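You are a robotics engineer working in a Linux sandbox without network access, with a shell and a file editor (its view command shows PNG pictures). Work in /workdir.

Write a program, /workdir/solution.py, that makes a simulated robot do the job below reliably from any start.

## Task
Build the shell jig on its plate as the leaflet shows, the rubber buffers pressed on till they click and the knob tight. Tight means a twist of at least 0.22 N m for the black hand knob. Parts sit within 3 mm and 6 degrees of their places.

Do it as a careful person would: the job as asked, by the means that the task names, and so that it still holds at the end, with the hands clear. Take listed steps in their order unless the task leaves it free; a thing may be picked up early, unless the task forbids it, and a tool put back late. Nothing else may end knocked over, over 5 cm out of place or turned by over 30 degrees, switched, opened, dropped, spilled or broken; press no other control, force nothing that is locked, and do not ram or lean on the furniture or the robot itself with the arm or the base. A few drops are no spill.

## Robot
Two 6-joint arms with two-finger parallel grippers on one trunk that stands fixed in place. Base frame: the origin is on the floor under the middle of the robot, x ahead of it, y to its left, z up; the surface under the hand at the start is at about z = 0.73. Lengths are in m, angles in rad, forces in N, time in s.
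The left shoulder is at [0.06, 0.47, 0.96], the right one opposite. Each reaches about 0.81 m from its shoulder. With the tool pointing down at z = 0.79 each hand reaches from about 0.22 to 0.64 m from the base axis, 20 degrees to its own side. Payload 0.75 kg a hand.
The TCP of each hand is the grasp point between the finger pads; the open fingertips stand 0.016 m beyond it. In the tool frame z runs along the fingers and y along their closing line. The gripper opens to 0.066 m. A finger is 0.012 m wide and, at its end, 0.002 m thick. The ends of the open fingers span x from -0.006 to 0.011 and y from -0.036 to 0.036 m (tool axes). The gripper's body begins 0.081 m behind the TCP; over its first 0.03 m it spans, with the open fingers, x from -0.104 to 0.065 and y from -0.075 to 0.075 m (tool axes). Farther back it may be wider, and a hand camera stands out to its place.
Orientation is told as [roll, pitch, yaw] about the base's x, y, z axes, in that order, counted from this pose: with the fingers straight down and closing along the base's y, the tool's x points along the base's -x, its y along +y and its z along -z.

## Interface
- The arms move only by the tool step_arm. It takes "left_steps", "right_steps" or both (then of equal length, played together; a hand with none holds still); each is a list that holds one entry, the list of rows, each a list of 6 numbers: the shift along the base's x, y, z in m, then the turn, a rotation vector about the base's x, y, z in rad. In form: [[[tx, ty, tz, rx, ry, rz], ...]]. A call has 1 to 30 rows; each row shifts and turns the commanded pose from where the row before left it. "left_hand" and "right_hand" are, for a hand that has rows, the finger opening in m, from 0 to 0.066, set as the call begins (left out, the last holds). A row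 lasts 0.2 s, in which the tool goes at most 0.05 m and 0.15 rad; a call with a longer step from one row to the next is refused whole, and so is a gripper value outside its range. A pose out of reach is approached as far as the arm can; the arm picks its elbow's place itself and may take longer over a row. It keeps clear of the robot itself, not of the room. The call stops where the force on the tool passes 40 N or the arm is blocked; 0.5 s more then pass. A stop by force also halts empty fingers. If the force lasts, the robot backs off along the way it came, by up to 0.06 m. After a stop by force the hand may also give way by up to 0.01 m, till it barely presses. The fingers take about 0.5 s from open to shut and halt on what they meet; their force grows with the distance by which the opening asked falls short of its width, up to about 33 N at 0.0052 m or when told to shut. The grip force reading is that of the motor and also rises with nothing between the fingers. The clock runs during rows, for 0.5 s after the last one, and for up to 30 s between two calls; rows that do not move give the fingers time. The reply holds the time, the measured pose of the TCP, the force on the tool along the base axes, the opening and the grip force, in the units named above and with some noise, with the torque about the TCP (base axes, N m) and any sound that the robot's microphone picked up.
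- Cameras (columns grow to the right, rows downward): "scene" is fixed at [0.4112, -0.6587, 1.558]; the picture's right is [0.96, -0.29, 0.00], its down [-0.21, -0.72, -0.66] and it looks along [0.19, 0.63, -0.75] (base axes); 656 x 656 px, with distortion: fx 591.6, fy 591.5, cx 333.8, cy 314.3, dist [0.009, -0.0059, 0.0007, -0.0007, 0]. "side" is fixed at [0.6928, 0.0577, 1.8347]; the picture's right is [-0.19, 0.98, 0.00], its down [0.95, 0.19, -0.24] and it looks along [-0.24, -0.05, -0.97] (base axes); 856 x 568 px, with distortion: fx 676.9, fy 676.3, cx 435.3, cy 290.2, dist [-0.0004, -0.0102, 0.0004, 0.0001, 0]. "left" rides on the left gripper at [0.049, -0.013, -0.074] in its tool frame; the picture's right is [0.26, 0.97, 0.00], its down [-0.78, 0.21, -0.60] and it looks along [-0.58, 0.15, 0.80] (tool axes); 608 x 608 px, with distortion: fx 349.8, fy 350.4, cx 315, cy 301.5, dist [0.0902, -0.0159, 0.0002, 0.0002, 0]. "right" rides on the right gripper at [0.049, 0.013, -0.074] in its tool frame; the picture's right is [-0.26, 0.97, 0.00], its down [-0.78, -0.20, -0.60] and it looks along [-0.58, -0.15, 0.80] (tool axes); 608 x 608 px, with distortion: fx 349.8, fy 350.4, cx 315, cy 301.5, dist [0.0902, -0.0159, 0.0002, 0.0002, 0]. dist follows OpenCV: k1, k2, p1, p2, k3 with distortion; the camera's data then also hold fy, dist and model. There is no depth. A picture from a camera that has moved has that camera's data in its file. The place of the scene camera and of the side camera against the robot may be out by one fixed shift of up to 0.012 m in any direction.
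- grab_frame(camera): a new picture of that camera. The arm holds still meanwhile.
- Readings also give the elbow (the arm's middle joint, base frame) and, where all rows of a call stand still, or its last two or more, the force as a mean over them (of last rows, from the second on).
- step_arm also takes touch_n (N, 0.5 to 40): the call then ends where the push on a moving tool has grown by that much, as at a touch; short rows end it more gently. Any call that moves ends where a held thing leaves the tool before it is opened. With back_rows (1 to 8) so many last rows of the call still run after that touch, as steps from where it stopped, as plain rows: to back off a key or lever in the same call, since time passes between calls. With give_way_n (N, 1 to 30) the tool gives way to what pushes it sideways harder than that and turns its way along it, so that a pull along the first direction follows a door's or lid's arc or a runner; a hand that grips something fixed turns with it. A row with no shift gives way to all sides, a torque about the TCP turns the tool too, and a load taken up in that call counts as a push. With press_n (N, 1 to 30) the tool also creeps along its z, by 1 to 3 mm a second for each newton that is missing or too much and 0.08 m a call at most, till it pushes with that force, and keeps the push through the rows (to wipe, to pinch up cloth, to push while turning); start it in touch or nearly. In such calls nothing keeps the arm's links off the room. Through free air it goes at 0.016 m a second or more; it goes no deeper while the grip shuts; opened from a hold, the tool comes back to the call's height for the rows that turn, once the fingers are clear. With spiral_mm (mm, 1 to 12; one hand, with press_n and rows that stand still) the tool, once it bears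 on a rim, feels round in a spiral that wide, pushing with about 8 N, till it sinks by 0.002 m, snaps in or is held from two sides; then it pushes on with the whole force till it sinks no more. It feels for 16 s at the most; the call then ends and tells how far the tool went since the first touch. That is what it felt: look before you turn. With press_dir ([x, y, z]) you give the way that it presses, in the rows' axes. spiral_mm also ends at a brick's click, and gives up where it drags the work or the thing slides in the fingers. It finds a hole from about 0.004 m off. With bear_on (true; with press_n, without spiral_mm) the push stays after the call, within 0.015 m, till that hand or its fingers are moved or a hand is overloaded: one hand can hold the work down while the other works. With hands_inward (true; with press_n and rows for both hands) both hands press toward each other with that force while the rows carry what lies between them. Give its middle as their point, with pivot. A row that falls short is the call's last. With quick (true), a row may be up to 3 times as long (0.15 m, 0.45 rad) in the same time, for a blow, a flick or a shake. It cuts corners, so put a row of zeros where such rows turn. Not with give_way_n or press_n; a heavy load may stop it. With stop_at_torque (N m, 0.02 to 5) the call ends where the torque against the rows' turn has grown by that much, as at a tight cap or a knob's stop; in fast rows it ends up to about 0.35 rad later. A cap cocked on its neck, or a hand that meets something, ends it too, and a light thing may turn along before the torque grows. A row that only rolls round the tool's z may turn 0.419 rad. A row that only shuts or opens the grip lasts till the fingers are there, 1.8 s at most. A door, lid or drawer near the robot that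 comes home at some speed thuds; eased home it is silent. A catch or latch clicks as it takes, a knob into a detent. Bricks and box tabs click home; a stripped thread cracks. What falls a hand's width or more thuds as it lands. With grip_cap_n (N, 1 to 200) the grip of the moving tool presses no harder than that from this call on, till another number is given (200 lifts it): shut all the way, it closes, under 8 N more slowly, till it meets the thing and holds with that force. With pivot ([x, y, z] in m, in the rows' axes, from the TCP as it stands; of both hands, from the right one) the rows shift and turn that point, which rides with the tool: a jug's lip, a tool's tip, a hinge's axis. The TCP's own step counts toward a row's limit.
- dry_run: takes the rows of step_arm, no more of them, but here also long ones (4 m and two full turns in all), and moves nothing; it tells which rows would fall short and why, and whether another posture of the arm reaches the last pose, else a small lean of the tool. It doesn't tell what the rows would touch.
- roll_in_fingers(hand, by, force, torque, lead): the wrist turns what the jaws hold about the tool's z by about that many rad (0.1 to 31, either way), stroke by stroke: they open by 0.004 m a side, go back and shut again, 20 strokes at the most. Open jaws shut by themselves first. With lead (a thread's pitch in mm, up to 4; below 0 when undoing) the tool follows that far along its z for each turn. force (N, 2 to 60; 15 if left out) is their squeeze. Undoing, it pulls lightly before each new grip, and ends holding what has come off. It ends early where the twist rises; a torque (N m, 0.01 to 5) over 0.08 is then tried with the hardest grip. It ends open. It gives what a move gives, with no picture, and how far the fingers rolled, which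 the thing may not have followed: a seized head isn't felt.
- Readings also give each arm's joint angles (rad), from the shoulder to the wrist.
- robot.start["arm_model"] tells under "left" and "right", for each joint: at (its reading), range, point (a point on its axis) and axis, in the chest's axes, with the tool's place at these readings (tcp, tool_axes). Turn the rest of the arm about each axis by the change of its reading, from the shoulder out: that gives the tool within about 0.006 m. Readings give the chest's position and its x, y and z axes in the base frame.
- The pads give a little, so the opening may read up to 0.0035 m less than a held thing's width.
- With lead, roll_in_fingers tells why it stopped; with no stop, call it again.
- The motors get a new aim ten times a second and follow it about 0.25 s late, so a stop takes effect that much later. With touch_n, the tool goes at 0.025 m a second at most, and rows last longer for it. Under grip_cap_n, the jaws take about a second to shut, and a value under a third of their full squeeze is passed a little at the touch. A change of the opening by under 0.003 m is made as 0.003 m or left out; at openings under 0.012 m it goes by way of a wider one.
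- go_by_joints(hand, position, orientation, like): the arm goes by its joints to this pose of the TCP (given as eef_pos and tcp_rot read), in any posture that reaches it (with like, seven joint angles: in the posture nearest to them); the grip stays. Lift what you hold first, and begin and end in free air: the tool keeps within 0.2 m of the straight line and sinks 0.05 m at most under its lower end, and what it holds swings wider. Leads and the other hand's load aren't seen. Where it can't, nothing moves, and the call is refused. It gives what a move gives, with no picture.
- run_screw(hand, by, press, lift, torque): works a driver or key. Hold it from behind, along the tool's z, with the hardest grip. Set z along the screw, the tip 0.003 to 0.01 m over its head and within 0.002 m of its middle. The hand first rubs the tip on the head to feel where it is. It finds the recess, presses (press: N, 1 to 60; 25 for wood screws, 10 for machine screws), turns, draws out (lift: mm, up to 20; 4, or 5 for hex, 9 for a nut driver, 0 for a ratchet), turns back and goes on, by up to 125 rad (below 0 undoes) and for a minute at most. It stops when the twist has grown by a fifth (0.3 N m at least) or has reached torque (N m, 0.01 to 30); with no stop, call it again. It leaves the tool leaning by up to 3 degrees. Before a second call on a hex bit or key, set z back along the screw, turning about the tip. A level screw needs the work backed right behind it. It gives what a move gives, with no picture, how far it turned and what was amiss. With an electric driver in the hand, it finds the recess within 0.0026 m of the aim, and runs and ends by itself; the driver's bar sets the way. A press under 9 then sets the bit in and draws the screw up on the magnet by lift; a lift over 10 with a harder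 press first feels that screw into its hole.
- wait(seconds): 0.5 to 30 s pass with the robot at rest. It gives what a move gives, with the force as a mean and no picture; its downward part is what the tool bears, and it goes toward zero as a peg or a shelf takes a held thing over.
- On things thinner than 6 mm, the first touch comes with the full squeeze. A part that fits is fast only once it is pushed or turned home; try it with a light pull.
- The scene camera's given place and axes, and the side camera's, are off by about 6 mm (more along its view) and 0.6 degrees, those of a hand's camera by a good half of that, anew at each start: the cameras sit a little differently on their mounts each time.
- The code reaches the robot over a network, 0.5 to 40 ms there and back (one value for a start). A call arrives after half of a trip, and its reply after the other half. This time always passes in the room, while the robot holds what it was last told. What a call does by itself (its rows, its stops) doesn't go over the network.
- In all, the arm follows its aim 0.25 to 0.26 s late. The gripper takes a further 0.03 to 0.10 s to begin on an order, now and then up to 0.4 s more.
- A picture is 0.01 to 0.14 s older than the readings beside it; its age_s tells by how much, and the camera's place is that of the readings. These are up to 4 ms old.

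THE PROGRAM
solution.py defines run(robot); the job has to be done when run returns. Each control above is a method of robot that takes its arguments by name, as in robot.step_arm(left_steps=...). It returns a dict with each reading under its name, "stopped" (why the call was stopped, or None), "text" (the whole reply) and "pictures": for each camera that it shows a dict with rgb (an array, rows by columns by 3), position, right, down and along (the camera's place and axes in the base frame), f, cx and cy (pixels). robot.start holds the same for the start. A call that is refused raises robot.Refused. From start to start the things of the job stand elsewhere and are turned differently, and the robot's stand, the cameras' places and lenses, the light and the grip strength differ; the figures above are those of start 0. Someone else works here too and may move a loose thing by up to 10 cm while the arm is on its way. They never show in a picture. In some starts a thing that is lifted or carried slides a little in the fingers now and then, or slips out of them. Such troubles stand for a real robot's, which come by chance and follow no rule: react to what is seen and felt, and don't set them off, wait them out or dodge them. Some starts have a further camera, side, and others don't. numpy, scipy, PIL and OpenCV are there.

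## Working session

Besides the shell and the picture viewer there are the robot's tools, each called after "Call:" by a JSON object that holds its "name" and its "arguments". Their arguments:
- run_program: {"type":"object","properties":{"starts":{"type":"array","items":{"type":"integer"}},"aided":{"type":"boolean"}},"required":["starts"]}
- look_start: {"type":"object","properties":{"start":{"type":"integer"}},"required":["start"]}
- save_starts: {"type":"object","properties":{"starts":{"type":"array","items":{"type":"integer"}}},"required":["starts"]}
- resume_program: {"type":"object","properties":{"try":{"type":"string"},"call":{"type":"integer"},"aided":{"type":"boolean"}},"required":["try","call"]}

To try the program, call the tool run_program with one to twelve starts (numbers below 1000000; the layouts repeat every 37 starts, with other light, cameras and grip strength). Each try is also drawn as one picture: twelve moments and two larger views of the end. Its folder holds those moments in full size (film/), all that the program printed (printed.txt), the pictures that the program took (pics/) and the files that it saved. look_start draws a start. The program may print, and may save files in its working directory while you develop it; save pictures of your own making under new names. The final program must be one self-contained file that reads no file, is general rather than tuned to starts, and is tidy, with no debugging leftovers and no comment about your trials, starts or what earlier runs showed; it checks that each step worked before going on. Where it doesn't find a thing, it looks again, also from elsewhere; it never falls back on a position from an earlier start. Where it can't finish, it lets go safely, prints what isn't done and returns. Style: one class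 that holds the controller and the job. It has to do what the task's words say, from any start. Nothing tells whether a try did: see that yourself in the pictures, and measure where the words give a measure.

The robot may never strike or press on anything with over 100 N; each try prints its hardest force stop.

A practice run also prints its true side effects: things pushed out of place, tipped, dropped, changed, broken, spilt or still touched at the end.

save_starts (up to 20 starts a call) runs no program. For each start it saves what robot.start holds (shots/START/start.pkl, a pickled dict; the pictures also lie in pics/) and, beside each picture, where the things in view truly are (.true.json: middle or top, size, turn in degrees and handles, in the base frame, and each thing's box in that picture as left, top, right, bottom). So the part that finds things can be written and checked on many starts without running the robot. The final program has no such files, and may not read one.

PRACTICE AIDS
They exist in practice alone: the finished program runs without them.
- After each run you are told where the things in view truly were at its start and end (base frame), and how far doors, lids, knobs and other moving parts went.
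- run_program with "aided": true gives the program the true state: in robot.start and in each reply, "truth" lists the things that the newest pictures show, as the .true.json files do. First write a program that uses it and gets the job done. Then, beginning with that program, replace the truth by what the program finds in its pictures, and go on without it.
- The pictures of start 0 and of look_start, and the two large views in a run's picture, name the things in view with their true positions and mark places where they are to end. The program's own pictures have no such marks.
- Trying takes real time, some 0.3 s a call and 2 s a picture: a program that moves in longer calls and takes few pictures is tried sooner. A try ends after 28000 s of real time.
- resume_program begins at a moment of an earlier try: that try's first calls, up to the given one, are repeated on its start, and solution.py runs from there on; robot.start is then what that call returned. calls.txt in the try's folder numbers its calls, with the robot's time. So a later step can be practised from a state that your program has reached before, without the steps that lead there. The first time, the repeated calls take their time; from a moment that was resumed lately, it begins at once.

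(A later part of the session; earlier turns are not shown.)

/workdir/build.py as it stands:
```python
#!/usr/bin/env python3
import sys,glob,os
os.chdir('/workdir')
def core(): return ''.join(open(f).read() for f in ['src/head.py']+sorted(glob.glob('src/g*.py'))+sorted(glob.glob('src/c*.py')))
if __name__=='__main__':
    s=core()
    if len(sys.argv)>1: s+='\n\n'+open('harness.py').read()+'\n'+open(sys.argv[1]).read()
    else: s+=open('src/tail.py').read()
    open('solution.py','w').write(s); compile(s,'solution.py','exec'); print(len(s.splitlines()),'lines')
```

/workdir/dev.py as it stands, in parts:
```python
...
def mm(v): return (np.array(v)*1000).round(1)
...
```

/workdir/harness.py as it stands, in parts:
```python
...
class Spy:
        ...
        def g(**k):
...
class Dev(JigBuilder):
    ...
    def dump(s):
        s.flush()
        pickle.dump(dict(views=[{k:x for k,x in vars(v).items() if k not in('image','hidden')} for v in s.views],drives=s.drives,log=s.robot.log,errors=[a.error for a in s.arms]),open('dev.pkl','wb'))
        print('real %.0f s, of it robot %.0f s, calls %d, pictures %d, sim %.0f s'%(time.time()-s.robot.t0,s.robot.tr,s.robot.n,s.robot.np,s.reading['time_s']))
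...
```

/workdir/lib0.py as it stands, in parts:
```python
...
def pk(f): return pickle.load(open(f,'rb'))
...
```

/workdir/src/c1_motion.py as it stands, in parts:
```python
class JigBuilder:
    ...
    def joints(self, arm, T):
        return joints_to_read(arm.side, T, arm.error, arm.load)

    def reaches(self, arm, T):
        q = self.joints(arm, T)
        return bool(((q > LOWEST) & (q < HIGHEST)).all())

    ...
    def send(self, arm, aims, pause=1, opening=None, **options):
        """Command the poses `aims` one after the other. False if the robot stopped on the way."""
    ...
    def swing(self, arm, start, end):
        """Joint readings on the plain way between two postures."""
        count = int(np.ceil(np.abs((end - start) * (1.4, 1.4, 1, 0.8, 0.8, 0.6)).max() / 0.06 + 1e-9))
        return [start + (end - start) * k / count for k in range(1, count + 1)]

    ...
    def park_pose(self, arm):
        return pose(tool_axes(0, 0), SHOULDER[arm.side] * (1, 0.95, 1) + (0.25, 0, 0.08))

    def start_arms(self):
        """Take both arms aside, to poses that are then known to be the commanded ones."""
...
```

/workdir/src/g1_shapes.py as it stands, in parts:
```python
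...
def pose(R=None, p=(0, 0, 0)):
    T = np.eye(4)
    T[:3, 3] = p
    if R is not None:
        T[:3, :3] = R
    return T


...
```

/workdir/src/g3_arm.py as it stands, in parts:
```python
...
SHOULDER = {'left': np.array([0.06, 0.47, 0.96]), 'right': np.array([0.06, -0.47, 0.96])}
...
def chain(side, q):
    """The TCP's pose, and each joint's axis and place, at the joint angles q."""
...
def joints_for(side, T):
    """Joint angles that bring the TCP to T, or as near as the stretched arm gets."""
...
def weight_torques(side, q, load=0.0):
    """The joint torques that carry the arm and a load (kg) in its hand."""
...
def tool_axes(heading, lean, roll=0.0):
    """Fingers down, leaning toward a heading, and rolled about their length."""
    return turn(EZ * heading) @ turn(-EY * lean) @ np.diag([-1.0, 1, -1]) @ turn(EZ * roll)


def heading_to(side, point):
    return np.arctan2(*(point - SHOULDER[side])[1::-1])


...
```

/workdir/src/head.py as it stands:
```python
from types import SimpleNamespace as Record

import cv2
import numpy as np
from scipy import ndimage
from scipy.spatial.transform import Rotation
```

```bash
cd /workdir && cat runs/011*/printed.txt | grep -v '^left'
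```

```text
G0 e   -0   -2  -22    2    3    5 | p-aim  -4.2  -0.8  -9.0 | F -13.5   0.3  -1.3 | M -0.06  0.25  0.05 10.7
G0 e    1   -2  -22    2    6    2 | p-aim  -3.6  -1.5  -8.9 | F  -9.4  -0.8  -0.1 | M  0.00  0.23  0.03 11.4
G0 e    2   -2  -22    2    6    2 | p-aim  -4.1  -2.2  -9.0 | F  -9.6  -1.1  -0.3 | M -0.02  0.20  0.05 12.1
G0 e    3   -2  -22    2    6    0 | p-aim  -3.7  -1.6  -9.1 | F  -4.3  -0.0   1.9 | M  0.03  0.35  0.04 12.9
G0 e    2   -3  -22    2    6    0 | p-aim  -3.7  -0.7  -9.2 | F  -3.7  -0.5   0.9 | M  0.02  0.29  0.04 13.6
G0 e   -0   -3  -22    2    6    0 | p-aim  -3.7   0.2  -9.3 | F  -9.9   0.3  -0.6 | M -0.03  0.04  0.02 14.3
G0 e   -2   -3  -22    2    6    0 | p-aim  -3.7   1.1  -9.3 | F -14.3   0.6  -2.4 | M -0.07 -0.10 -0.03 15.0
G0 e   -3   -3  -22    2    6    0 | p-aim  -3.6   2.0  -9.3 | F -14.8   0.6  -1.5 | M -0.06 -0.12 -0.02 15.8
G0 e   -4   -3  -22    2    6    2 | p-aim  -3.5   2.0  -9.1 | F  -7.5   0.3  -0.8 | M -0.10  0.01 -0.05 16.5
G0 e   -3   -3  -19    1    1    0 | p-aim  -3.8   2.2  -8.7 | F -18.2   0.9  -2.3 | M -0.07 -0.30 -0.01 17.2
G0 e   -2   -5  -17    1    1    0 | p-aim  -3.8   2.0  -9.3 | F -15.3   1.3  -1.0 | M -0.08 -0.28 -0.03 17.9
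G0 e   -2   -7  -17   -1    1    0 | p-aim  -3.4   2.1  -9.3 | F -12.0   0.2  -0.9 | M -0.12 -0.27 -0.02 18.6
G0 e   -0   -7  -17   -1    1    0 | p-aim  -3.4   1.0  -9.3 | F -10.4   0.7  -1.4 | M -0.10 -0.23  0.01 19.4
G0 e    1   -7  -17   -1    1    0 | p-aim  -3.4   0.2  -9.3 | F -16.2   0.6  -0.9 | M -0.08 -0.27 -0.02 20.1
G0 e    2   -7  -15   -1   -1   -2 | p-aim  -3.4  -0.7  -9.3 | F  -9.9   0.3  -1.1 | M -0.04 -0.19  0.02 20.8
G0 e    4   -7  -15   -1   -1    0 | p-aim  -3.3  -1.4  -9.4 | F -10.6   0.7  -0.4 | M  0.05 -0.32 -0.05 21.5
G1 e    2   -4  -15   -1   -1    0 | p-aim  -3.3  -0.9  -7.8 | F  -2.7   0.4   2.7 | M  0.03  0.26  0.00 22.3
G1 e    2   -1  -15   -1    1    2 | p-aim  -3.1  -1.0  -6.3 | F  -3.4   0.1   2.9 | M  0.09  0.33  0.02 23.0
G1 e    2   -5  -17   -1   -1    2 | p-aim  -3.9  -0.8  -8.5 | F -17.2   0.2  -2.7 | M -0.06 -0.28  0.00 23.7
G1 e    2   -8  -17   -1    1    2 | p-aim  -3.5  -0.8 -10.5 | F  -1.4   0.5   1.6 | M  0.03  0.31  0.06 24.4
G1 e    2  -11  -17   -1    1    2 | p-aim  -3.6  -0.8 -12.3 | F  -0.2  -0.2   1.1 | M  0.00  0.06  0.01 25.1
G1 e    2  -14  -17   -1    1    2 | p-aim  -3.7  -0.8 -14.0 | F   2.3  -1.4  -0.5 | M  0.00  0.06 -0.01 25.9
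G1 e    2  -17  -12   -1   -4    2 | p-aim  -4.0  -0.8 -14.4 | F -12.1   0.1  -3.5 | M -0.03 -0.31 -0.03 26.6
G1 e    2  -20  -12   -1   -3    2 | p-aim  -3.1  -0.6 -15.9 | F  12.4  -0.6   2.1 | M -0.11  0.30  0.04 27.3
G1 e    2  -23  -13   -3   -1    2 | p-aim  -3.5  -0.5 -18.2 | F  -0.2   0.4  -2.7 | M -0.14 -0.35 -0.01 28.0
G1 e    2  -20  -13   -3   -3    2 | p-aim  -3.6  -0.4 -16.3 | F  11.8  -0.5   2.0 | M -0.04  0.32  0.01 28.8
G1 e    2  -17  -17   -3    4    2 | p-aim  -3.3  -0.4 -15.4 | F  13.7  -1.7   1.9 | M -0.11  0.34  0.06 29.5
G1 e    2  -14  -17   -3    4    2 | p-aim  -3.2  -0.4 -13.6 | F   0.7  -0.7  -0.4 | M  0.01  0.09  0.00 30.2
time_s: 30.2
right_eef_pos: [0.5012, -0.0747, 0.9234]
right_tcp_rot: [0.18, -0.222, 0.354]
right_contact_force: [1.0, 0.0, -0.4]
right_moment: [-0.05, 0.07, 0.0]
right_finger_gap: 0.066
right_gripper_force: 0.1
right_joint angles: [0.698, 0.714, 0.0, 0.967, 0.103, 1.196, 0.298]
right_elbow: [0.2451, -0.3149, 1.148]
right joints allow a turn about the tool's z of: [2.618, -3.316]
chest position: [-0.0001, 0.0, 0.9603]
chest axes: [[1.0, 0.0, 0.0], [0.0, 1.0, 0.0], [0.0, 0.0, 1.0]]
T0 e    4  -14  -17   -3    4    0 | p-aim  -3.2  -1.3 -13.6 | F   6.7  -1.4   2.2 | M -0.00  0.19  0.04 30.9
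T0 e    3  -14  -17   -3    4   -2 | p-aim  -3.2  -1.6 -13.6 | F  -8.2  -1.1  -2.0 | M -0.03 -0.16  0.03 31.7
T0 e    2  -14  -17   -3    4    2 | p-aim  -3.1  -1.4 -13.8 | F  -5.2   0.8  -0.2 | M -0.06 -0.12  0.01 32.5
T0 e    3  -14  -17   -3    4    2 | p-aim  -3.4  -1.4 -13.6 | F  -5.1  -1.0  -1.0 | M  0.01 -0.13 -0.04 33.2
T0 e    2  -14  -17   -3    4    2 | p-aim  -3.3  -0.1 -13.6 | F  -0.4  -0.6  -0.7 | M -0.06 -0.03  0.00 33.9
T0 e   -0  -14  -17   -3    4    2 | p-aim  -3.3   0.8 -13.6 | F   7.0  -0.1   1.4 | M -0.05  0.10 -0.01 34.6
T0 e   -2  -14  -17   -3    4    3 | p-aim  -3.3   1.7 -13.6 | F   2.4  -0.5   0.8 | M -0.08  0.00  0.00 35.4
T0 e   -2  -14  -17   -3    4    5 | p-aim  -3.3   1.6 -13.6 | F  -2.1   0.1  -1.1 | M -0.12 -0.13  0.01 36.1
T0 e   -4  -14  -17   -3    4    2 | p-aim  -3.4   2.4 -13.6 | F   3.5   0.2  -0.3 | M  0.09  0.13  0.03 36.8
T0 e   -3  -14  -17   -3    4    2 | p-aim  -3.1   2.1 -13.6 | F  -2.8   1.1  -1.5 | M  0.07  0.00 -0.02 37.5
T0 e   -4  -14  -17   -3    4    2 | p-aim  -3.1   2.9 -13.6 | F   1.6   0.1   0.2 | M -0.01  0.10 -0.01 38.2
T0 e   -2  -14  -19   -3    4    3 | p-aim  -3.5   2.0 -13.8 | F   9.2  -0.7   1.2 | M  0.02  0.25  0.01 39.0
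T0 e   -0  -14  -19   -3    4    3 | p-aim  -3.5   1.1 -13.8 | F   8.6   0.3   1.6 | M -0.04  0.29  0.00 39.7
T0 e    1  -12  -19   -3    4    2 | p-aim  -3.5   0.2 -13.9 | F   0.3   0.9  -0.3 | M  0.07  0.15  0.01 40.4
T0 e    2  -14  -19   -3    4    2 | p-aim  -3.5  -0.7 -13.8 | F   6.1  -0.7   2.0 | M  0.05  0.30  0.06 41.1
T0 e    4  -12  -19   -3    4    2 | p-aim  -3.5  -1.6 -13.8 | F  -8.3  -0.3  -1.1 | M  0.02 -0.03  0.00 41.8
T1 e    2   -9  -20   -1    3   -2 | p-aim  -4.0  -1.1 -12.8 | F -13.6   1.3  -3.8 | M  0.06 -0.25 -0.01 42.6
T1 e    2   -8  -17   -1   -1   -2 | p-aim  -4.0  -1.1 -10.1 | F -11.5  -0.4  -0.8 | M  0.06 -0.16  0.00 43.3
T1 e    2   -5  -17   -1    4   -2 | p-aim  -3.0  -1.0  -8.2 | F   5.5  -0.3   4.7 | M  0.05  0.30  0.00 44.0
T1 e    2   -8  -17    1    3   -4 | p-aim  -3.2  -0.5 -10.2 | F -10.7   0.5  -1.5 | M  0.06 -0.32  0.02 44.7
T1 e    2  -11  -15    1   -3   -4 | p-aim  -4.3  -0.4 -11.8 | F -14.8   0.1  -2.7 | M  0.10 -0.29 -0.02 45.5
T1 e    2  -14  -12    1   -8   -4 | p-aim  -4.2  -0.6 -12.5 | F -15.4   1.3  -2.8 | M  0.02 -0.31 -0.01 46.2
T1 e    2  -17   -8   -5   -4    5 | p-aim  -3.1   0.3 -13.0 | F   8.5  -0.5   2.8 | M -0.06  0.35  0.01 46.9
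T1 e    2  -20   -8   -5   -4    5 | p-aim  -3.2   0.3 -14.7 | F  -3.6   0.0  -1.5 | M -0.08 -0.15 -0.02 47.6
T1 e    2  -23   -8   -5   -4    5 | p-aim  -3.3   0.4 -16.5 | F   2.7   0.8  -1.9 | M -0.09 -0.32 -0.05 48.4
T1 e    2  -20  -10   -5   -4    5 | p-aim  -3.4   0.3 -14.9 | F  13.0  -0.9   3.1 | M -0.07  0.30  0.03 49.1
T1 e    2  -17  -15   -5   -1    5 | p-aim  -3.7   0.2 -14.8 | F  13.0  -0.3   2.7 | M -0.10  0.34  0.05 49.8
T1 e    2  -14  -15   -5   -1    5 | p-aim  -3.7   0.2 -13.1 | F  10.8   0.2   1.6 | M -0.01  0.21  0.01 50.5
S0 e    4  -14  -15   -5   -1    5 | p-aim  -3.7  -0.7 -13.1 | F   6.0  -0.2   1.6 | M  0.06  0.28  0.06 51.2
S0 e    5  -14  -15   -5    1    5 | p-aim  -3.5  -1.5 -13.2 | F  10.7  -1.0   3.5 | M  0.06  0.34  0.05 52.0
S0 e    2  -14  -15   -5    1    3 | p-aim  -3.5  -1.2 -13.3 | F   8.6  -0.1   1.8 | M  0.06  0.13  0.02 52.7
S0 e    4  -12  -17   -5    1    2 | p-aim  -3.5  -2.0 -13.3 | F   4.6  -0.5   0.1 | M  0.05  0.08  0.03 53.4
S0 e    2  -12  -17   -5    1    2 | p-aim  -3.5  -1.0 -13.3 | F   4.3  -1.1  -0.2 | M  0.07  0.06  0.05 54.1
S0 e    1  -12  -17   -5    1    2 | p-aim  -3.5  -0.1 -13.3 | F   0.1   0.1   0.0 | M  0.02 -0.05 -0.02 54.8
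S0 e   -0  -12  -17   -5    1    2 | p-aim  -3.5   0.8 -13.4 | F   8.7  -0.4   2.8 | M  0.02  0.12  0.01 55.6
S0 e   -2  -12  -17   -5    1    2 | p-aim  -3.5   1.7 -13.4 | F   3.2   0.4   0.8 | M -0.01  0.01 -0.01 56.3
S0 e   -2  -12  -17   -5    1    5 | p-aim  -3.7   2.0 -13.4 | F  -1.8  -0.2  -0.8 | M -0.04 -0.07 -0.03 57.0
S0 e   -3  -12  -17   -5    1    2 | p-aim  -3.6   2.7 -13.4 | F   3.4   0.9   0.7 | M  0.07  0.12  0.05 57.7
S0 e   -2  -12  -17   -5    1    2 | p-aim  -3.6   2.5 -13.4 | F  -2.6   0.1  -0.5 | M -0.01 -0.01 -0.04 58.5
S0 e   -1  -12  -17   -5    1    2 | p-aim  -3.6   1.9 -13.3 | F  -3.3   1.1  -1.1 | M -0.00 -0.05 -0.04 59.2
S0 e    0  -12  -17   -5    1    2 | p-aim  -3.6   1.0 -13.3 | F  -2.7  -0.0  -1.1 | M  0.04 -0.05  0.01 59.9
S0 e    2  -12  -17   -5    1    2 | p-aim  -3.6   0.1 -13.3 | F  -2.6   0.2  -0.6 | M  0.05 -0.03  0.00 60.6
S0 e    4  -12  -17   -5    1    2 | p-aim  -3.6  -0.8 -13.2 | F   2.0   0.1   0.2 | M  0.05  0.06  0.01 61.4
S0 e    4  -12  -17   -5    1   -2 | p-aim  -3.5  -1.0 -13.2 | F  -7.5   0.6  -2.4 | M  0.07 -0.12  0.02 62.1
S1 e    2   -9  -15   -5   -4   -2 | p-aim  -4.3  -0.6 -11.4 | F -15.3   0.4  -2.4 | M  0.08 -0.29 -0.05 62.8
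S1 e    2   -6  -15   -5   -3    0 | p-aim  -3.8  -0.6  -9.5 | F   4.8  -0.4   3.2 | M  0.04  0.29  0.03 63.5
S1 e    2   -5  -15   -5    1    2 | p-aim  -3.1  -0.5  -7.8 | F   5.4  -0.1   4.2 | M  0.05  0.29 -0.03 64.2
S1 e    2   -8  -15   -5    3    2 | p-aim  -3.1  -0.4  -9.7 | F   0.2  -0.1   2.0 | M  0.02  0.04 -0.03 65.0
S1 e    2  -11  -12   -5   -6    2 | p-aim  -4.1  -0.6 -10.6 | F -17.5   1.0  -2.3 | M  0.04 -0.33 -0.01 65.7
S1 e    2  -14  -12   -5   -6    2 | p-aim  -4.1  -0.5 -12.2 | F -12.9   0.8  -2.9 | M -0.02 -0.16 -0.01 66.4
S1 e    2  -17  -12   -5   -6    2 | p-aim  -4.1  -0.6 -14.0 | F  -4.6  -0.9  -0.8 | M -0.01 -0.16  0.01 67.1
S1 e    2  -20  -12   -1    1    2 | p-aim  -2.5  -1.0 -15.5 | F  12.9  -1.3   2.7 | M  0.09  0.34  0.06 67.8
S1 e    2  -23  -12    1    1    0 | p-aim  -2.6  -0.5 -17.3 | F   4.5  -0.3  -1.4 | M  0.09 -0.24 -0.01 68.6
S1 e    0  -20  -12    1    1    0 | p-aim  -2.6  -0.5 -15.4 | F   8.6  -1.0   1.7 | M  0.10  0.18  0.01 69.3
S1 e    0  -15  -12    1    1    0 | p-aim  -2.6  -0.5 -13.6 | F  -3.4   0.2  -1.3 | M -0.02 -0.21  0.00 70.0
S1 e    0  -14  -19    1    8    0 | p-aim  -2.9  -0.5 -13.9 | F  11.9  -1.0   2.2 | M  0.02  0.35  0.09 70.7
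P0 e    2  -12  -19    1    8    0 | p-aim  -3.0  -1.3 -14.0 | F   9.3  -0.3   1.9 | M  0.03  0.30  0.03 71.5
P0 e    1  -12  -20    1    8    0 | p-aim  -2.8  -1.2 -14.3 | F   6.6  -0.4   0.2 | M -0.07  0.02  0.00 72.2
P0 e    2  -12  -20    1    8    2 | p-aim  -2.8  -2.0 -14.3 | F   5.0  -0.6   1.3 | M -0.03 -0.04 -0.03 72.9
P0 e    4  -12  -20    1    8    2 | p-aim  -3.1  -2.0 -14.1 | F  11.2  -0.8   0.8 | M -0.02  0.17  0.00 73.6
P0 e    2  -12  -24    1   10    2 | p-aim  -4.0  -1.2 -15.7 | F  11.6  -0.4   1.3 | M -0.04  0.30  0.03 74.3
P0 e    1  -12  -19    1    1    0 | p-aim  -3.7  -0.3 -13.6 | F -11.9  -0.2  -3.2 | M  0.02 -0.32 -0.04 75.0
P0 e   -0  -12  -17    1    1    0 | p-aim  -3.7   0.6 -13.5 | F  -4.4   0.1  -1.7 | M  0.02 -0.22 -0.01 75.8
P0 e   -2  -12  -17    1   -1    0 | p-aim  -3.9   1.4 -13.5 | F -11.0   0.2  -3.4 | M -0.06 -0.32 -0.05 76.5
P0 e   -4  -12  -17    1   -1    2 | p-aim  -3.8   1.7 -13.4 | F   5.4   0.6   1.3 | M -0.06  0.13  0.01 77.2
P0 e   -3  -12  -17   -1   -1    3 | p-aim  -4.0   2.2 -13.4 | F   3.6  -0.6   1.6 | M -0.06  0.12  0.02 77.9
P0 e   -4  -12  -17   -1   -1    0 | p-aim  -4.0   2.9 -13.4 | F   2.9  -0.3   1.5 | M  0.05  0.07  0.05 78.7
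P0 e   -2  -12  -17    1   -1    0 | p-aim  -4.0   1.6 -13.2 | F  -7.6   0.2  -2.1 | M  0.00 -0.15 -0.01 79.4
P0 e   -0  -12  -17    1   -1    0 | p-aim  -3.8   0.6 -13.1 | F  -2.4  -0.6  -0.3 | M  0.03 -0.05  0.03 80.1
P0 e    1  -12  -17    1   -1    0 | p-aim  -3.8  -0.3 -13.1 | F  -1.4   0.1  -0.6 | M  0.06 -0.02  0.02 80.8
P0 e    2  -12  -17    1   -1   -2 | p-aim  -3.8  -1.2 -12.9 | F -13.1  -0.3  -2.8 | M -0.07 -0.30 -0.05 81.7
P0 e    4  -12  -15   -1   -1    3 | p-aim  -3.7  -2.0 -12.7 | F   7.8  -0.8   2.7 | M -0.06  0.24  0.07 82.4
P1 e    4   -9  -17   -1    1    3 | p-aim  -3.5  -2.0 -11.3 | F   8.7  -0.6   3.5 | M -0.04  0.29  0.01 83.1
P1 e    4   -6  -19   -1    8    3 | p-aim  -3.0  -1.9 -10.4 | F   8.0  -0.5   2.9 | M -0.08  0.32  0.03 83.8
P1 e    4   -3  -24    1   11    2 | p-aim  -3.5  -1.8 -10.3 | F   2.7   0.2   1.9 | M  0.09  0.03  0.00 84.5
P1 e    2   -6  -24    1    8   -2 | p-aim  -4.0  -1.6 -12.2 | F -11.3   0.3  -2.7 | M  0.11 -0.28 -0.02 85.3
P1 e    2   -9  -24    1    6   -2 | p-aim  -4.2  -1.4 -14.0 | F  -6.9  -0.0  -2.3 | M  0.05 -0.29 -0.02 86.0
P1 e    2  -12  -22    1   -1   -2 | p-aim  -5.2  -1.1 -15.4 | F -10.6   0.1  -4.3 | M  0.05 -0.34 -0.02 86.7
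P1 e    2  -15  -20    1   -1   -2 | p-aim  -4.8  -0.7 -16.1 | F -10.5  -0.5  -3.2 | M -0.10 -0.08  0.02 87.4
P1 e    2  -18  -10    1   -6   -2 | p-aim  -3.6  -1.0 -14.6 | F -12.8  -0.1  -2.9 | M -0.09 -0.35 -0.02 88.1
P1 e    2  -21  -10   -1   -6   -2 | p-aim  -3.5  -0.7 -16.2 | F   5.1  -0.6   0.4 | M -0.10  0.19  0.04 88.9
P1 e    2  -18  -12   -1    1   -2 | p-aim  -2.6  -0.8 -14.8 | F  11.3   0.2   2.4 | M -0.10  0.29  0.04 89.8
P1 e    2  -15  -22   -3    8    3 | p-aim  -3.6  -0.3 -16.4 | F  -8.3   0.6  -2.8 | M -0.08 -0.32 -0.03 90.9
P1 e    2  -12  -22   -3    8    3 | p-aim  -3.5  -0.4 -14.5 | F  -1.1   0.2  -0.8 | M -0.03 -0.00  0.00 91.6
real 87 s, of it robot 86 s, calls 115, pictures 0, sim 92 s
```

```bash
cd /workdir && cat > e2.py <<'E'
def main(b):
    b.start_arms(); rng=np.random.default_rng(int(abs(b.robot.start['left_eef_pos'][0])*1e4)); rec=[]
    for a in b.arms:
        q=a.q.copy(); sg=1 if a is b.right else -1
        for k in range(9):
            while True:
                p=np.array([rng.uniform(0.33,0.56),-sg*rng.uniform(-0.05,0.4),rng.uniform(0.95,1.0)])
                T=pose(tool_axes(heading_to(a.side,p)+rng.uniform(-0.7,0.7),rng.uniform(-0.1,0.7),rng.uniform(-1,1)),p)
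                if b.reaches(a,T) and b.joints(a,T)[2]>0.55 and b.joints(a,T)[4]>0.45: break
            c=b.joints(a,T); b.send(a,[chain(a.side,x)[0] for x in b.swing(a,q,c)],pause=0); q=c
            for m in range(6):
                way=rng.choice([-1,1],6); g=c+way*np.array([0.012,0.035,0.035,0.02,0.025,0.02])
                q0=a.q.copy(); b.send(a,[chain(a.side,q+(g-q)*s)[0] for s in (0.5,0.85,1)],pause=1); q=g
                rec.append((a.side,q0,g.copy(),a.q.copy(),b.reading[a.side+'_eef_pos'],b.reading[a.side+'_contact_force'],b.reading[a.side+'_moment']))
        b.send(a,[chain(a.side,x)[0] for x in b.swing(a,q,joints_for(a.side,b.park_pose(a)))],pause=0)
    pickle.dump(rec,open('rec.pkl','wb'))
E
./build.py e2.py
```

```text
963 lines
```

Call:
{"name": "run_program", "arguments": {"starts": [6,20,5]}}

```text
start 6: the program ran to its end; ended at 209 s after 130 calls; force stops 0; side effects: none; picture: runs/012_start6/film.png
truly, at the start (base frame, m): long rib middle [0.51, 0.418, 0.812], turned 0.0 degrees; long rib middle [0.51, 0.375, 0.812], turned 0.0 degrees; low cross rib middle [0.51, 0.332, 0.8], turned 0.0 degrees; tall cross rib middle [0.51, 0.289, 0.809], turned 0.0 degrees; low cross rib middle [0.51, 0.246, 0.8], turned 0.0 degrees; stop post middle [0.35, -0.166, 0.762], turned -108.0 degrees; heel pin middle [0.627, -0.369, 0.761], turned -58.0 degrees; brass sleeve middle [0.373, 0.034, 0.751], turned 18.0 degrees; clamp strap middle [0.482, -0.349, 0.748], turned -155.0 degrees; rubber buffer middle [0.362, -0.104, 0.75], turned 44.0 degrees; rubber buffer middle [0.344, -0.304, 0.75], turned -160.0 degrees; rubber buffer middle [0.559, -0.374, 0.75], turned -30.0 degrees; rubber buffer middle [0.386, -0.225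, 0.75], turned 58.0 degrees; rubber buffer middle [0.386, -0.37, 0.75], turned 172.0 degrees; rubber buffer middle [0.441, -0.225, 0.75], turned 58.0 degrees; black hand knob middle [0.49, -0.271, 0.754], turned -91.0 degrees
truly, at the end (base frame, m): long rib middle [0.51, 0.418, 0.812], turned 0.0 degrees; long rib middle [0.51, 0.375, 0.812], turned 0.0 degrees; low cross rib middle [0.51, 0.332, 0.8], turned 0.0 degrees; tall cross rib middle [0.51, 0.289, 0.809], turned 0.0 degrees; low cross rib middle [0.51, 0.246, 0.8], turned 0.0 degrees; stop post middle [0.35, -0.166, 0.762], turned -108.0 degrees; heel pin middle [0.627, -0.369, 0.761], turned -58.0 degrees; brass sleeve middle [0.373, 0.034, 0.751], turned 18.0 degrees; clamp strap middle [0.482, -0.349, 0.748], turned -155.0 degrees; rubber buffer middle [0.362, -0.104, 0.75], turned 44.0 degrees; rubber buffer middle [0.344, -0.304, 0.75], turned -160.0 degrees; rubber buffer middle [0.559, -0.374, 0.75], turned -30.0 degrees; rubber buffer middle [0.386, -0.225, 0.75], turned 58.0 degrees; rubber buffer middle [0.386, -0.37, 0.75], turned 172.0 degrees; rubber buffer middle [0.441, -0.225, 0.75], turned 58.0 degrees; black hand knob middle [0.49, -0.271, 0.754], turned -91.0 degrees
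real 193 s, of it robot 191 s, calls 130, pictures 0, sim 208 s

start 20: the program ran to its end; ended at 211 s after 130 calls; force stops 0; side effects: none; picture: runs/012_start20/film.png
truly, at the start (base frame, m): long rib middle [0.41, 0.418, 0.812], turned 0.0 degrees; long rib middle [0.41, 0.375, 0.812], turned 0.0 degrees; low cross rib middle [0.41, 0.332, 0.8], turned 0.0 degrees; tall cross rib middle [0.41, 0.289, 0.809], turned 0.0 degrees; low cross rib middle [0.41, 0.246, 0.8], turned 0.0 degrees; stop post middle [0.483, -0.36, 0.762], turned 102.0 degrees; heel pin middle [0.497, -0.24, 0.761], turned 116.0 degrees; brass sleeve middle [0.488, -0.276, 0.751], turned -53.0 degrees; clamp strap middle [0.28, -0.273, 0.748], turned -90.0 degrees; rubber buffer middle [0.548, 0.061, 0.75], turned 127.0 degrees; rubber buffer middle [0.427, -0.276, 0.75], turned 26.0 degrees; rubber buffer middle [0.312, -0.361, 0.75], turned 175.0 degrees; rubber buffer middle [0.494, -0.314, 0.75], turned -77.0 degrees; rubber buffer middle [0.28, -0.21, 0.75], turned 17.0 degrees; rubber buffer middle [0.36, -0.368, 0.75], turned -67.0 degrees; black hand knob middle [0.282, -0.022, 0.754], turned -62.0 degrees
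truly, at the end (base frame, m): long rib middle [0.41, 0.418, 0.812], turned 0.0 degrees; long rib middle [0.41, 0.375, 0.812], turned 0.0 degrees; low cross rib middle [0.41, 0.332, 0.8], turned 0.0 degrees; tall cross rib middle [0.41, 0.289, 0.809], turned 0.0 degrees; low cross rib middle [0.41, 0.246, 0.8], turned 0.0 degrees; stop post middle [0.483, -0.36, 0.762], turned 102.0 degrees; heel pin middle [0.497, -0.24, 0.761], turned 116.0 degrees; brass sleeve middle [0.488, -0.276, 0.751], turned -53.0 degrees; clamp strap middle [0.28, -0.273, 0.748], turned -90.0 degrees; rubber buffer middle [0.548, 0.061, 0.75], turned 127.0 degrees; rubber buffer middle [0.427, -0.276, 0.75], turned 26.0 degrees; rubber buffer middle [0.312, -0.361, 0.75], turned 175.0 degrees; rubber buffer middle [0.494, -0.314, 0.75], turned -77.0 degrees; rubber buffer middle [0.28, -0.21, 0.75], turned 17.0 degrees; rubber buffer middle [0.36, -0.368, 0.75], turned -67.0 degrees; black hand knob middle [0.282, -0.022, 0.754], turned -62.0 degrees
real 198 s, of it robot 197 s, calls 130, pictures 0, sim 211 s

start 5: the program ran to its end; ended at 212 s after 130 calls; force stops 0; side effects: none; picture: runs/012_start5/film.png
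truly, at the start (base frame, m): long rib middle [0.46, 0.418, 0.812], turned 0.0 degrees; long rib middle [0.46, 0.375, 0.812], turned 0.0 degrees; low cross rib middle [0.46, 0.332, 0.8], turned 0.0 degrees; tall cross rib middle [0.46, 0.289, 0.809], turned 0.0 degrees; low cross rib middle [0.46, 0.246, 0.8], turned 0.0 degrees; stop post middle [0.596, -0.112, 0.762], turned 95.0 degrees; heel pin middle [0.497, -0.305, 0.761], turned 165.0 degrees; brass sleeve middle [0.321, -0.137, 0.751], turned -10.0 degrees; clamp strap middle [0.317, -0.292, 0.748], turned 95.0 degrees; rubber buffer middle [0.407, -0.243, 0.75], turned 136.0 degrees; rubber buffer middle [0.582, -0.2, 0.75], turned -130.0 degrees; rubber buffer middle [0.369, -0.373, 0.75], turned 175.0 degrees; rubber buffer middle [0.492, -0.258, 0.75], turned 6.0 degrees; rubber buffer middle [0.332, -0.186, 0.75], turned -103.0 degrees; rubber buffer middle [0.494, -0.371, 0.75], turned 124.0 degrees; black hand knob middle [0.458, -0.215, 0.754], turned 87.0 degrees
truly, at the end (base frame, m): long rib middle [0.46, 0.418, 0.812], turned 0.0 degrees; long rib middle [0.46, 0.375, 0.812], turned 0.0 degrees; low cross rib middle [0.46, 0.332, 0.8], turned 0.0 degrees; tall cross rib middle [0.46, 0.289, 0.809], turned 0.0 degrees; low cross rib middle [0.46, 0.246, 0.8], turned 0.0 degrees; stop post middle [0.596, -0.112, 0.762], turned 95.0 degrees; heel pin middle [0.497, -0.305, 0.761], turned 165.0 degrees; brass sleeve middle [0.321, -0.137, 0.751], turned -10.0 degrees; clamp strap middle [0.317, -0.292, 0.748], turned 95.0 degrees; rubber buffer middle [0.407, -0.243, 0.75], turned 136.0 degrees; rubber buffer middle [0.582, -0.2, 0.75], turned -130.0 degrees; rubber buffer middle [0.369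, -0.373, 0.75], turned 175.0 degrees; rubber buffer middle [0.492, -0.258, 0.75], turned 6.0 degrees; rubber buffer middle [0.332, -0.186, 0.75], turned -103.0 degrees; rubber buffer middle [0.494, -0.371, 0.75], turned 124.0 degrees; black hand knob middle [0.458, -0.215, 0.754], turned 87.0 degrees
real 197 s, of it robot 196 s, calls 130, pictures 0, sim 212 s
```

```bash
cd /workdir && cat > t.py <<'E'
from dev import *
allr=[]
for d in sorted(glob.glob('runs/012_*')):
    R=pk(d+'/rec.pkl')
    for side in SHOULDER:
        rr=[]
        for s,q0,g,q,p,F,M in R:
            if s!=side: continue
            T,ax,pl=chain(s,q); J=np.cross(ax,T[:3,3]-pl).T; q=q+np.linalg.pinv(J)@(np.array(p)-T[:3,3])
            rr.append((q-q0,g-q,weight_torques(s,q),q))
        allr+=rr
        D,E,W,Q=map(np.array,zip(*rr)); out=[]
        for j in range(6):
            k=abs(D[:,j])>0.008; w=np.sign(D[k,j]); A=np.c_[w*0+1,w]
            c=np.linalg.lstsq(A,E[k,j],rcond=None)[0]; out.append('%5.1f %4.1f (%3.1f)'%(*mm(c),1000*np.std(E[k,j]-A@c)))
        print(d[-8:],side.ljust(5),' | '.join(out))
D,E,W,Q=map(np.array,zip(*allr))
for j in range(6):
    k=abs(D[:,j])>0.008; w=np.sign(D[k,j]); g=W[k,j]
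    for A,nm in ((np.c_[w*0+1,g,w,w*abs(g)],'1 g w w|g|'),(np.c_[g,w,w*abs(g)],'g w w|g|'),(np.c_[g,w],'g w')):
        c=np.linalg.lstsq(A,E[k,j],rcond=None)[0]; r=E[k,j]-A@c
        print(j,k.sum(),nm,(c*1000).round(2),'res %.1f'%(1000*r.std()),'up %.1f down %.1f'%(1000*r[w>0].std(),1000*r[w<0].std()),'g range',g.min().round(2),g.max().round(2))
E
python3 t.py
```

```text
_start20 left    0.2  1.8 (1.9) | -15.8 12.4 (3.7) | -11.3  6.4 (4.0) |   0.1  4.1 (2.9) |   1.6  2.2 (3.7) |  -1.4  3.1 (3.9)
_start20 right  -0.7  2.9 (1.9) | -19.9 13.3 (6.2) |  -4.1  4.2 (8.3) |   0.5  3.9 (4.2) |  -3.9  1.9 (5.9) |   0.5  2.5 (3.6)
2_start5 left    0.2  2.4 (1.3) | -20.4 13.4 (4.2) |  -7.7  7.5 (4.5) |  -0.4  1.7 (4.7) |   0.7  3.1 (4.0) |  -0.4  3.3 (3.5)
2_start5 right   0.7  2.9 (1.6) | -16.6 12.9 (4.6) |  -7.6  6.5 (3.6) |  -0.1  2.2 (2.9) |  -2.3  3.4 (3.6) |   1.7  2.7 (2.9)
2_start6 left    0.8  2.6 (1.7) | -19.4 14.4 (4.6) |  -8.2  6.1 (4.4) |  -0.4  3.6 (3.5) |  -0.9  2.6 (4.5) |  -2.1  2.0 (3.5)
2_start6 right   0.7  2.6 (2.0) | -14.4 11.0 (3.9) |  -9.2  6.7 (3.6) |  -1.3  3.0 (4.0) |  -0.9  3.9 (4.0) |   0.3  2.4 (4.3)
0 174 1 g w w|g| [0.33 0.   2.55 0.  ] res 1.9 up 1.8 down 1.9 g range 0.0 0.0
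0 174 g w w|g| [0.   2.55 0.  ] res 1.9 up 1.8 down 1.9 g range 0.0 0.0
0 174 g w [0.   2.55] res 1.9 up 1.8 down 1.9 g range 0.0 0.0
1 169 1 g w w|g| [-1.15  2.73  4.15  1.47] res 3.1 up 3.3 down 2.9 g range -8.63 -2.79
1 169 g w w|g| [2.91 4.04 1.48] res 3.1 up 3.3 down 3.0 g range -8.63 -2.79
1 169 g w [ 2.9  13.07] res 3.8 up 4.0 down 3.4 g range -8.63 -2.79
2 197 1 g w w|g| [-22.18  -3.99  21.34  -4.28] res 5.5 up 3.9 down 6.8 g range -3.83 -3.21
2 197 g w w|g| [ 2.33 18.5  -3.53] res 5.6 up 3.9 down 6.8 g range -3.83 -3.21
2 197 g w [2.29 6.12] res 5.6 up 3.9 down 6.9 g range -3.83 -3.21
3 187 1 g w w|g| [ 0.18 11.06  2.27  4.76] res 3.5 up 3.3 down 3.7 g range -0.36 0.37
3 187 g w w|g| [10.8   2.28  4.69] res 3.5 up 3.3 down 3.7 g range -0.36 0.37
3 187 g w [11.15  2.89] res 3.5 up 3.3 down 3.7 g range -0.36 0.37
4 200 1 g w w|g| [ 2.28 11.47  3.6  -3.55] res 4.6 up 5.0 down 4.3 g range -0.52 -0.0
4 200 g w w|g| [ 4.53  3.59 -3.16] res 4.7 up 5.0 down 4.4 g range -0.52 -0.0
4 200 g w [4.34 2.69] res 4.7 up 5.1 down 4.3 g range -0.52 -0.0
5 197 1 g w w|g| [-0.19 21.61  2.82 -9.58] res 3.8 up 3.4 down 4.2 g range -0.08 0.07
5 197 g w w|g| [21.76  2.83 -9.77] res 3.8 up 3.4 down 4.2 g range -0.08 0.07
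5 197 g w [21.28  2.58] res 3.8 up 3.4 down 4.2 g range -0.08 0.07
```

```bash
cd /workdir && cat >> t.py <<'E'
C=[]
for j in range(6):
    k=abs(D[:,j])>0.008; w=np.sign(D[:,j]); g=W[:,j]; A=np.c_[g,w,w*abs(g)] if j==1 else np.c_[g,w]
    c=np.linalg.lstsq(A[k],E[k,j],rcond=None)[0]; C.append(np.where(k,E[:,j]-A@c,np.nan))
C=-np.array(C).T   # actual aim - commanded
import pandas as pd
E
sed -i 's/^import pandas.*//' t.py; cat >> t.py <<'E'
n=np.isnan(C); ok=~n
print(np.array([[np.corrcoef(C[ok[:,i]&ok[:,j],i],C[ok[:,i]&ok[:,j],j])[0,1] for j in range(6)] for i in range(6)]).round(2))
G=Q+E
def test(name,f):
    P=[]
    for g in G:
        T=chain('right',g)[0]; P.append(joints_for('right',f(T))-g)
    P=np.array(P); print(name,[round(np.corrcoef(P[ok[:,j],j],C[ok[:,j],j])[0,1],2) for j in range(6)],mm(P.std(0)))
A0=tool_axes(0,0)
for dec in (2,):
  test('rpy',lambda T:pose(Rotation.from_euler('xyz',Rotation.from_matrix(T[:3,:3]@A0.T).as_euler('xyz').round(dec)).as_matrix()@A0,T[:3,3]))
  test('rv',lambda T:pose(Rotation.from_rotvec(Rotation.from_matrix(T[:3,:3]@A0.T).as_rotvec().round(dec)).as_matrix()@A0,T[:3,3]))
  test('quat',lambda T:pose(Rotation.from_quat(Rotation.from_matrix(T[:3,:3]).as_quat().round(dec)).as_matrix(),T[:3,3]))
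# serial correlation
for j in range(6):
    k=ok[1:,j]&ok[:-1,j]; print(j,np.corrcoef(C[1:,j][k],C[:-1,j][k])[0,1].round(2),end=' ')
E
python3 t.py | tail -11
```

```text
5 197 g w [21.28  2.58] res 3.8 up 3.4 down 4.2 g range -0.08 0.07
[[ 1.    0.23 -0.17 -0.57  0.04  0.59]
 [ 0.23  1.   -0.81 -0.2   0.68  0.12]
 [-0.17 -0.81  1.    0.06 -0.84 -0.05]
 [-0.57 -0.2   0.06  1.   -0.07 -0.71]
 [ 0.04  0.68 -0.84 -0.07  1.    0.02]
 [ 0.59  0.12 -0.05 -0.71  0.02  1.  ]]
rpy [np.float64(0.08), np.float64(0.05), np.float64(0.12), np.float64(0.05), np.float64(0.08), np.float64(0.08)] [1.4 2.1 3.8 4.1 4.5 4.9]
rv [np.float64(-0.11), np.float64(0.02), np.float64(-0.11), np.float64(-0.06), np.float64(0.02), np.float64(-0.01)] [1.3 1.8 3.3 3.8 4.1 4.6]
quat [np.float64(0.03), np.float64(-0.03), np.float64(-0.02), np.float64(0.08), np.float64(0.01), np.float64(0.09)] [2.8 3.9 7.  8.1 8.7 9.3]
0 0.23 1 0.17 2 0.16 3 -0.16 4 0.11 5 0.01 
```

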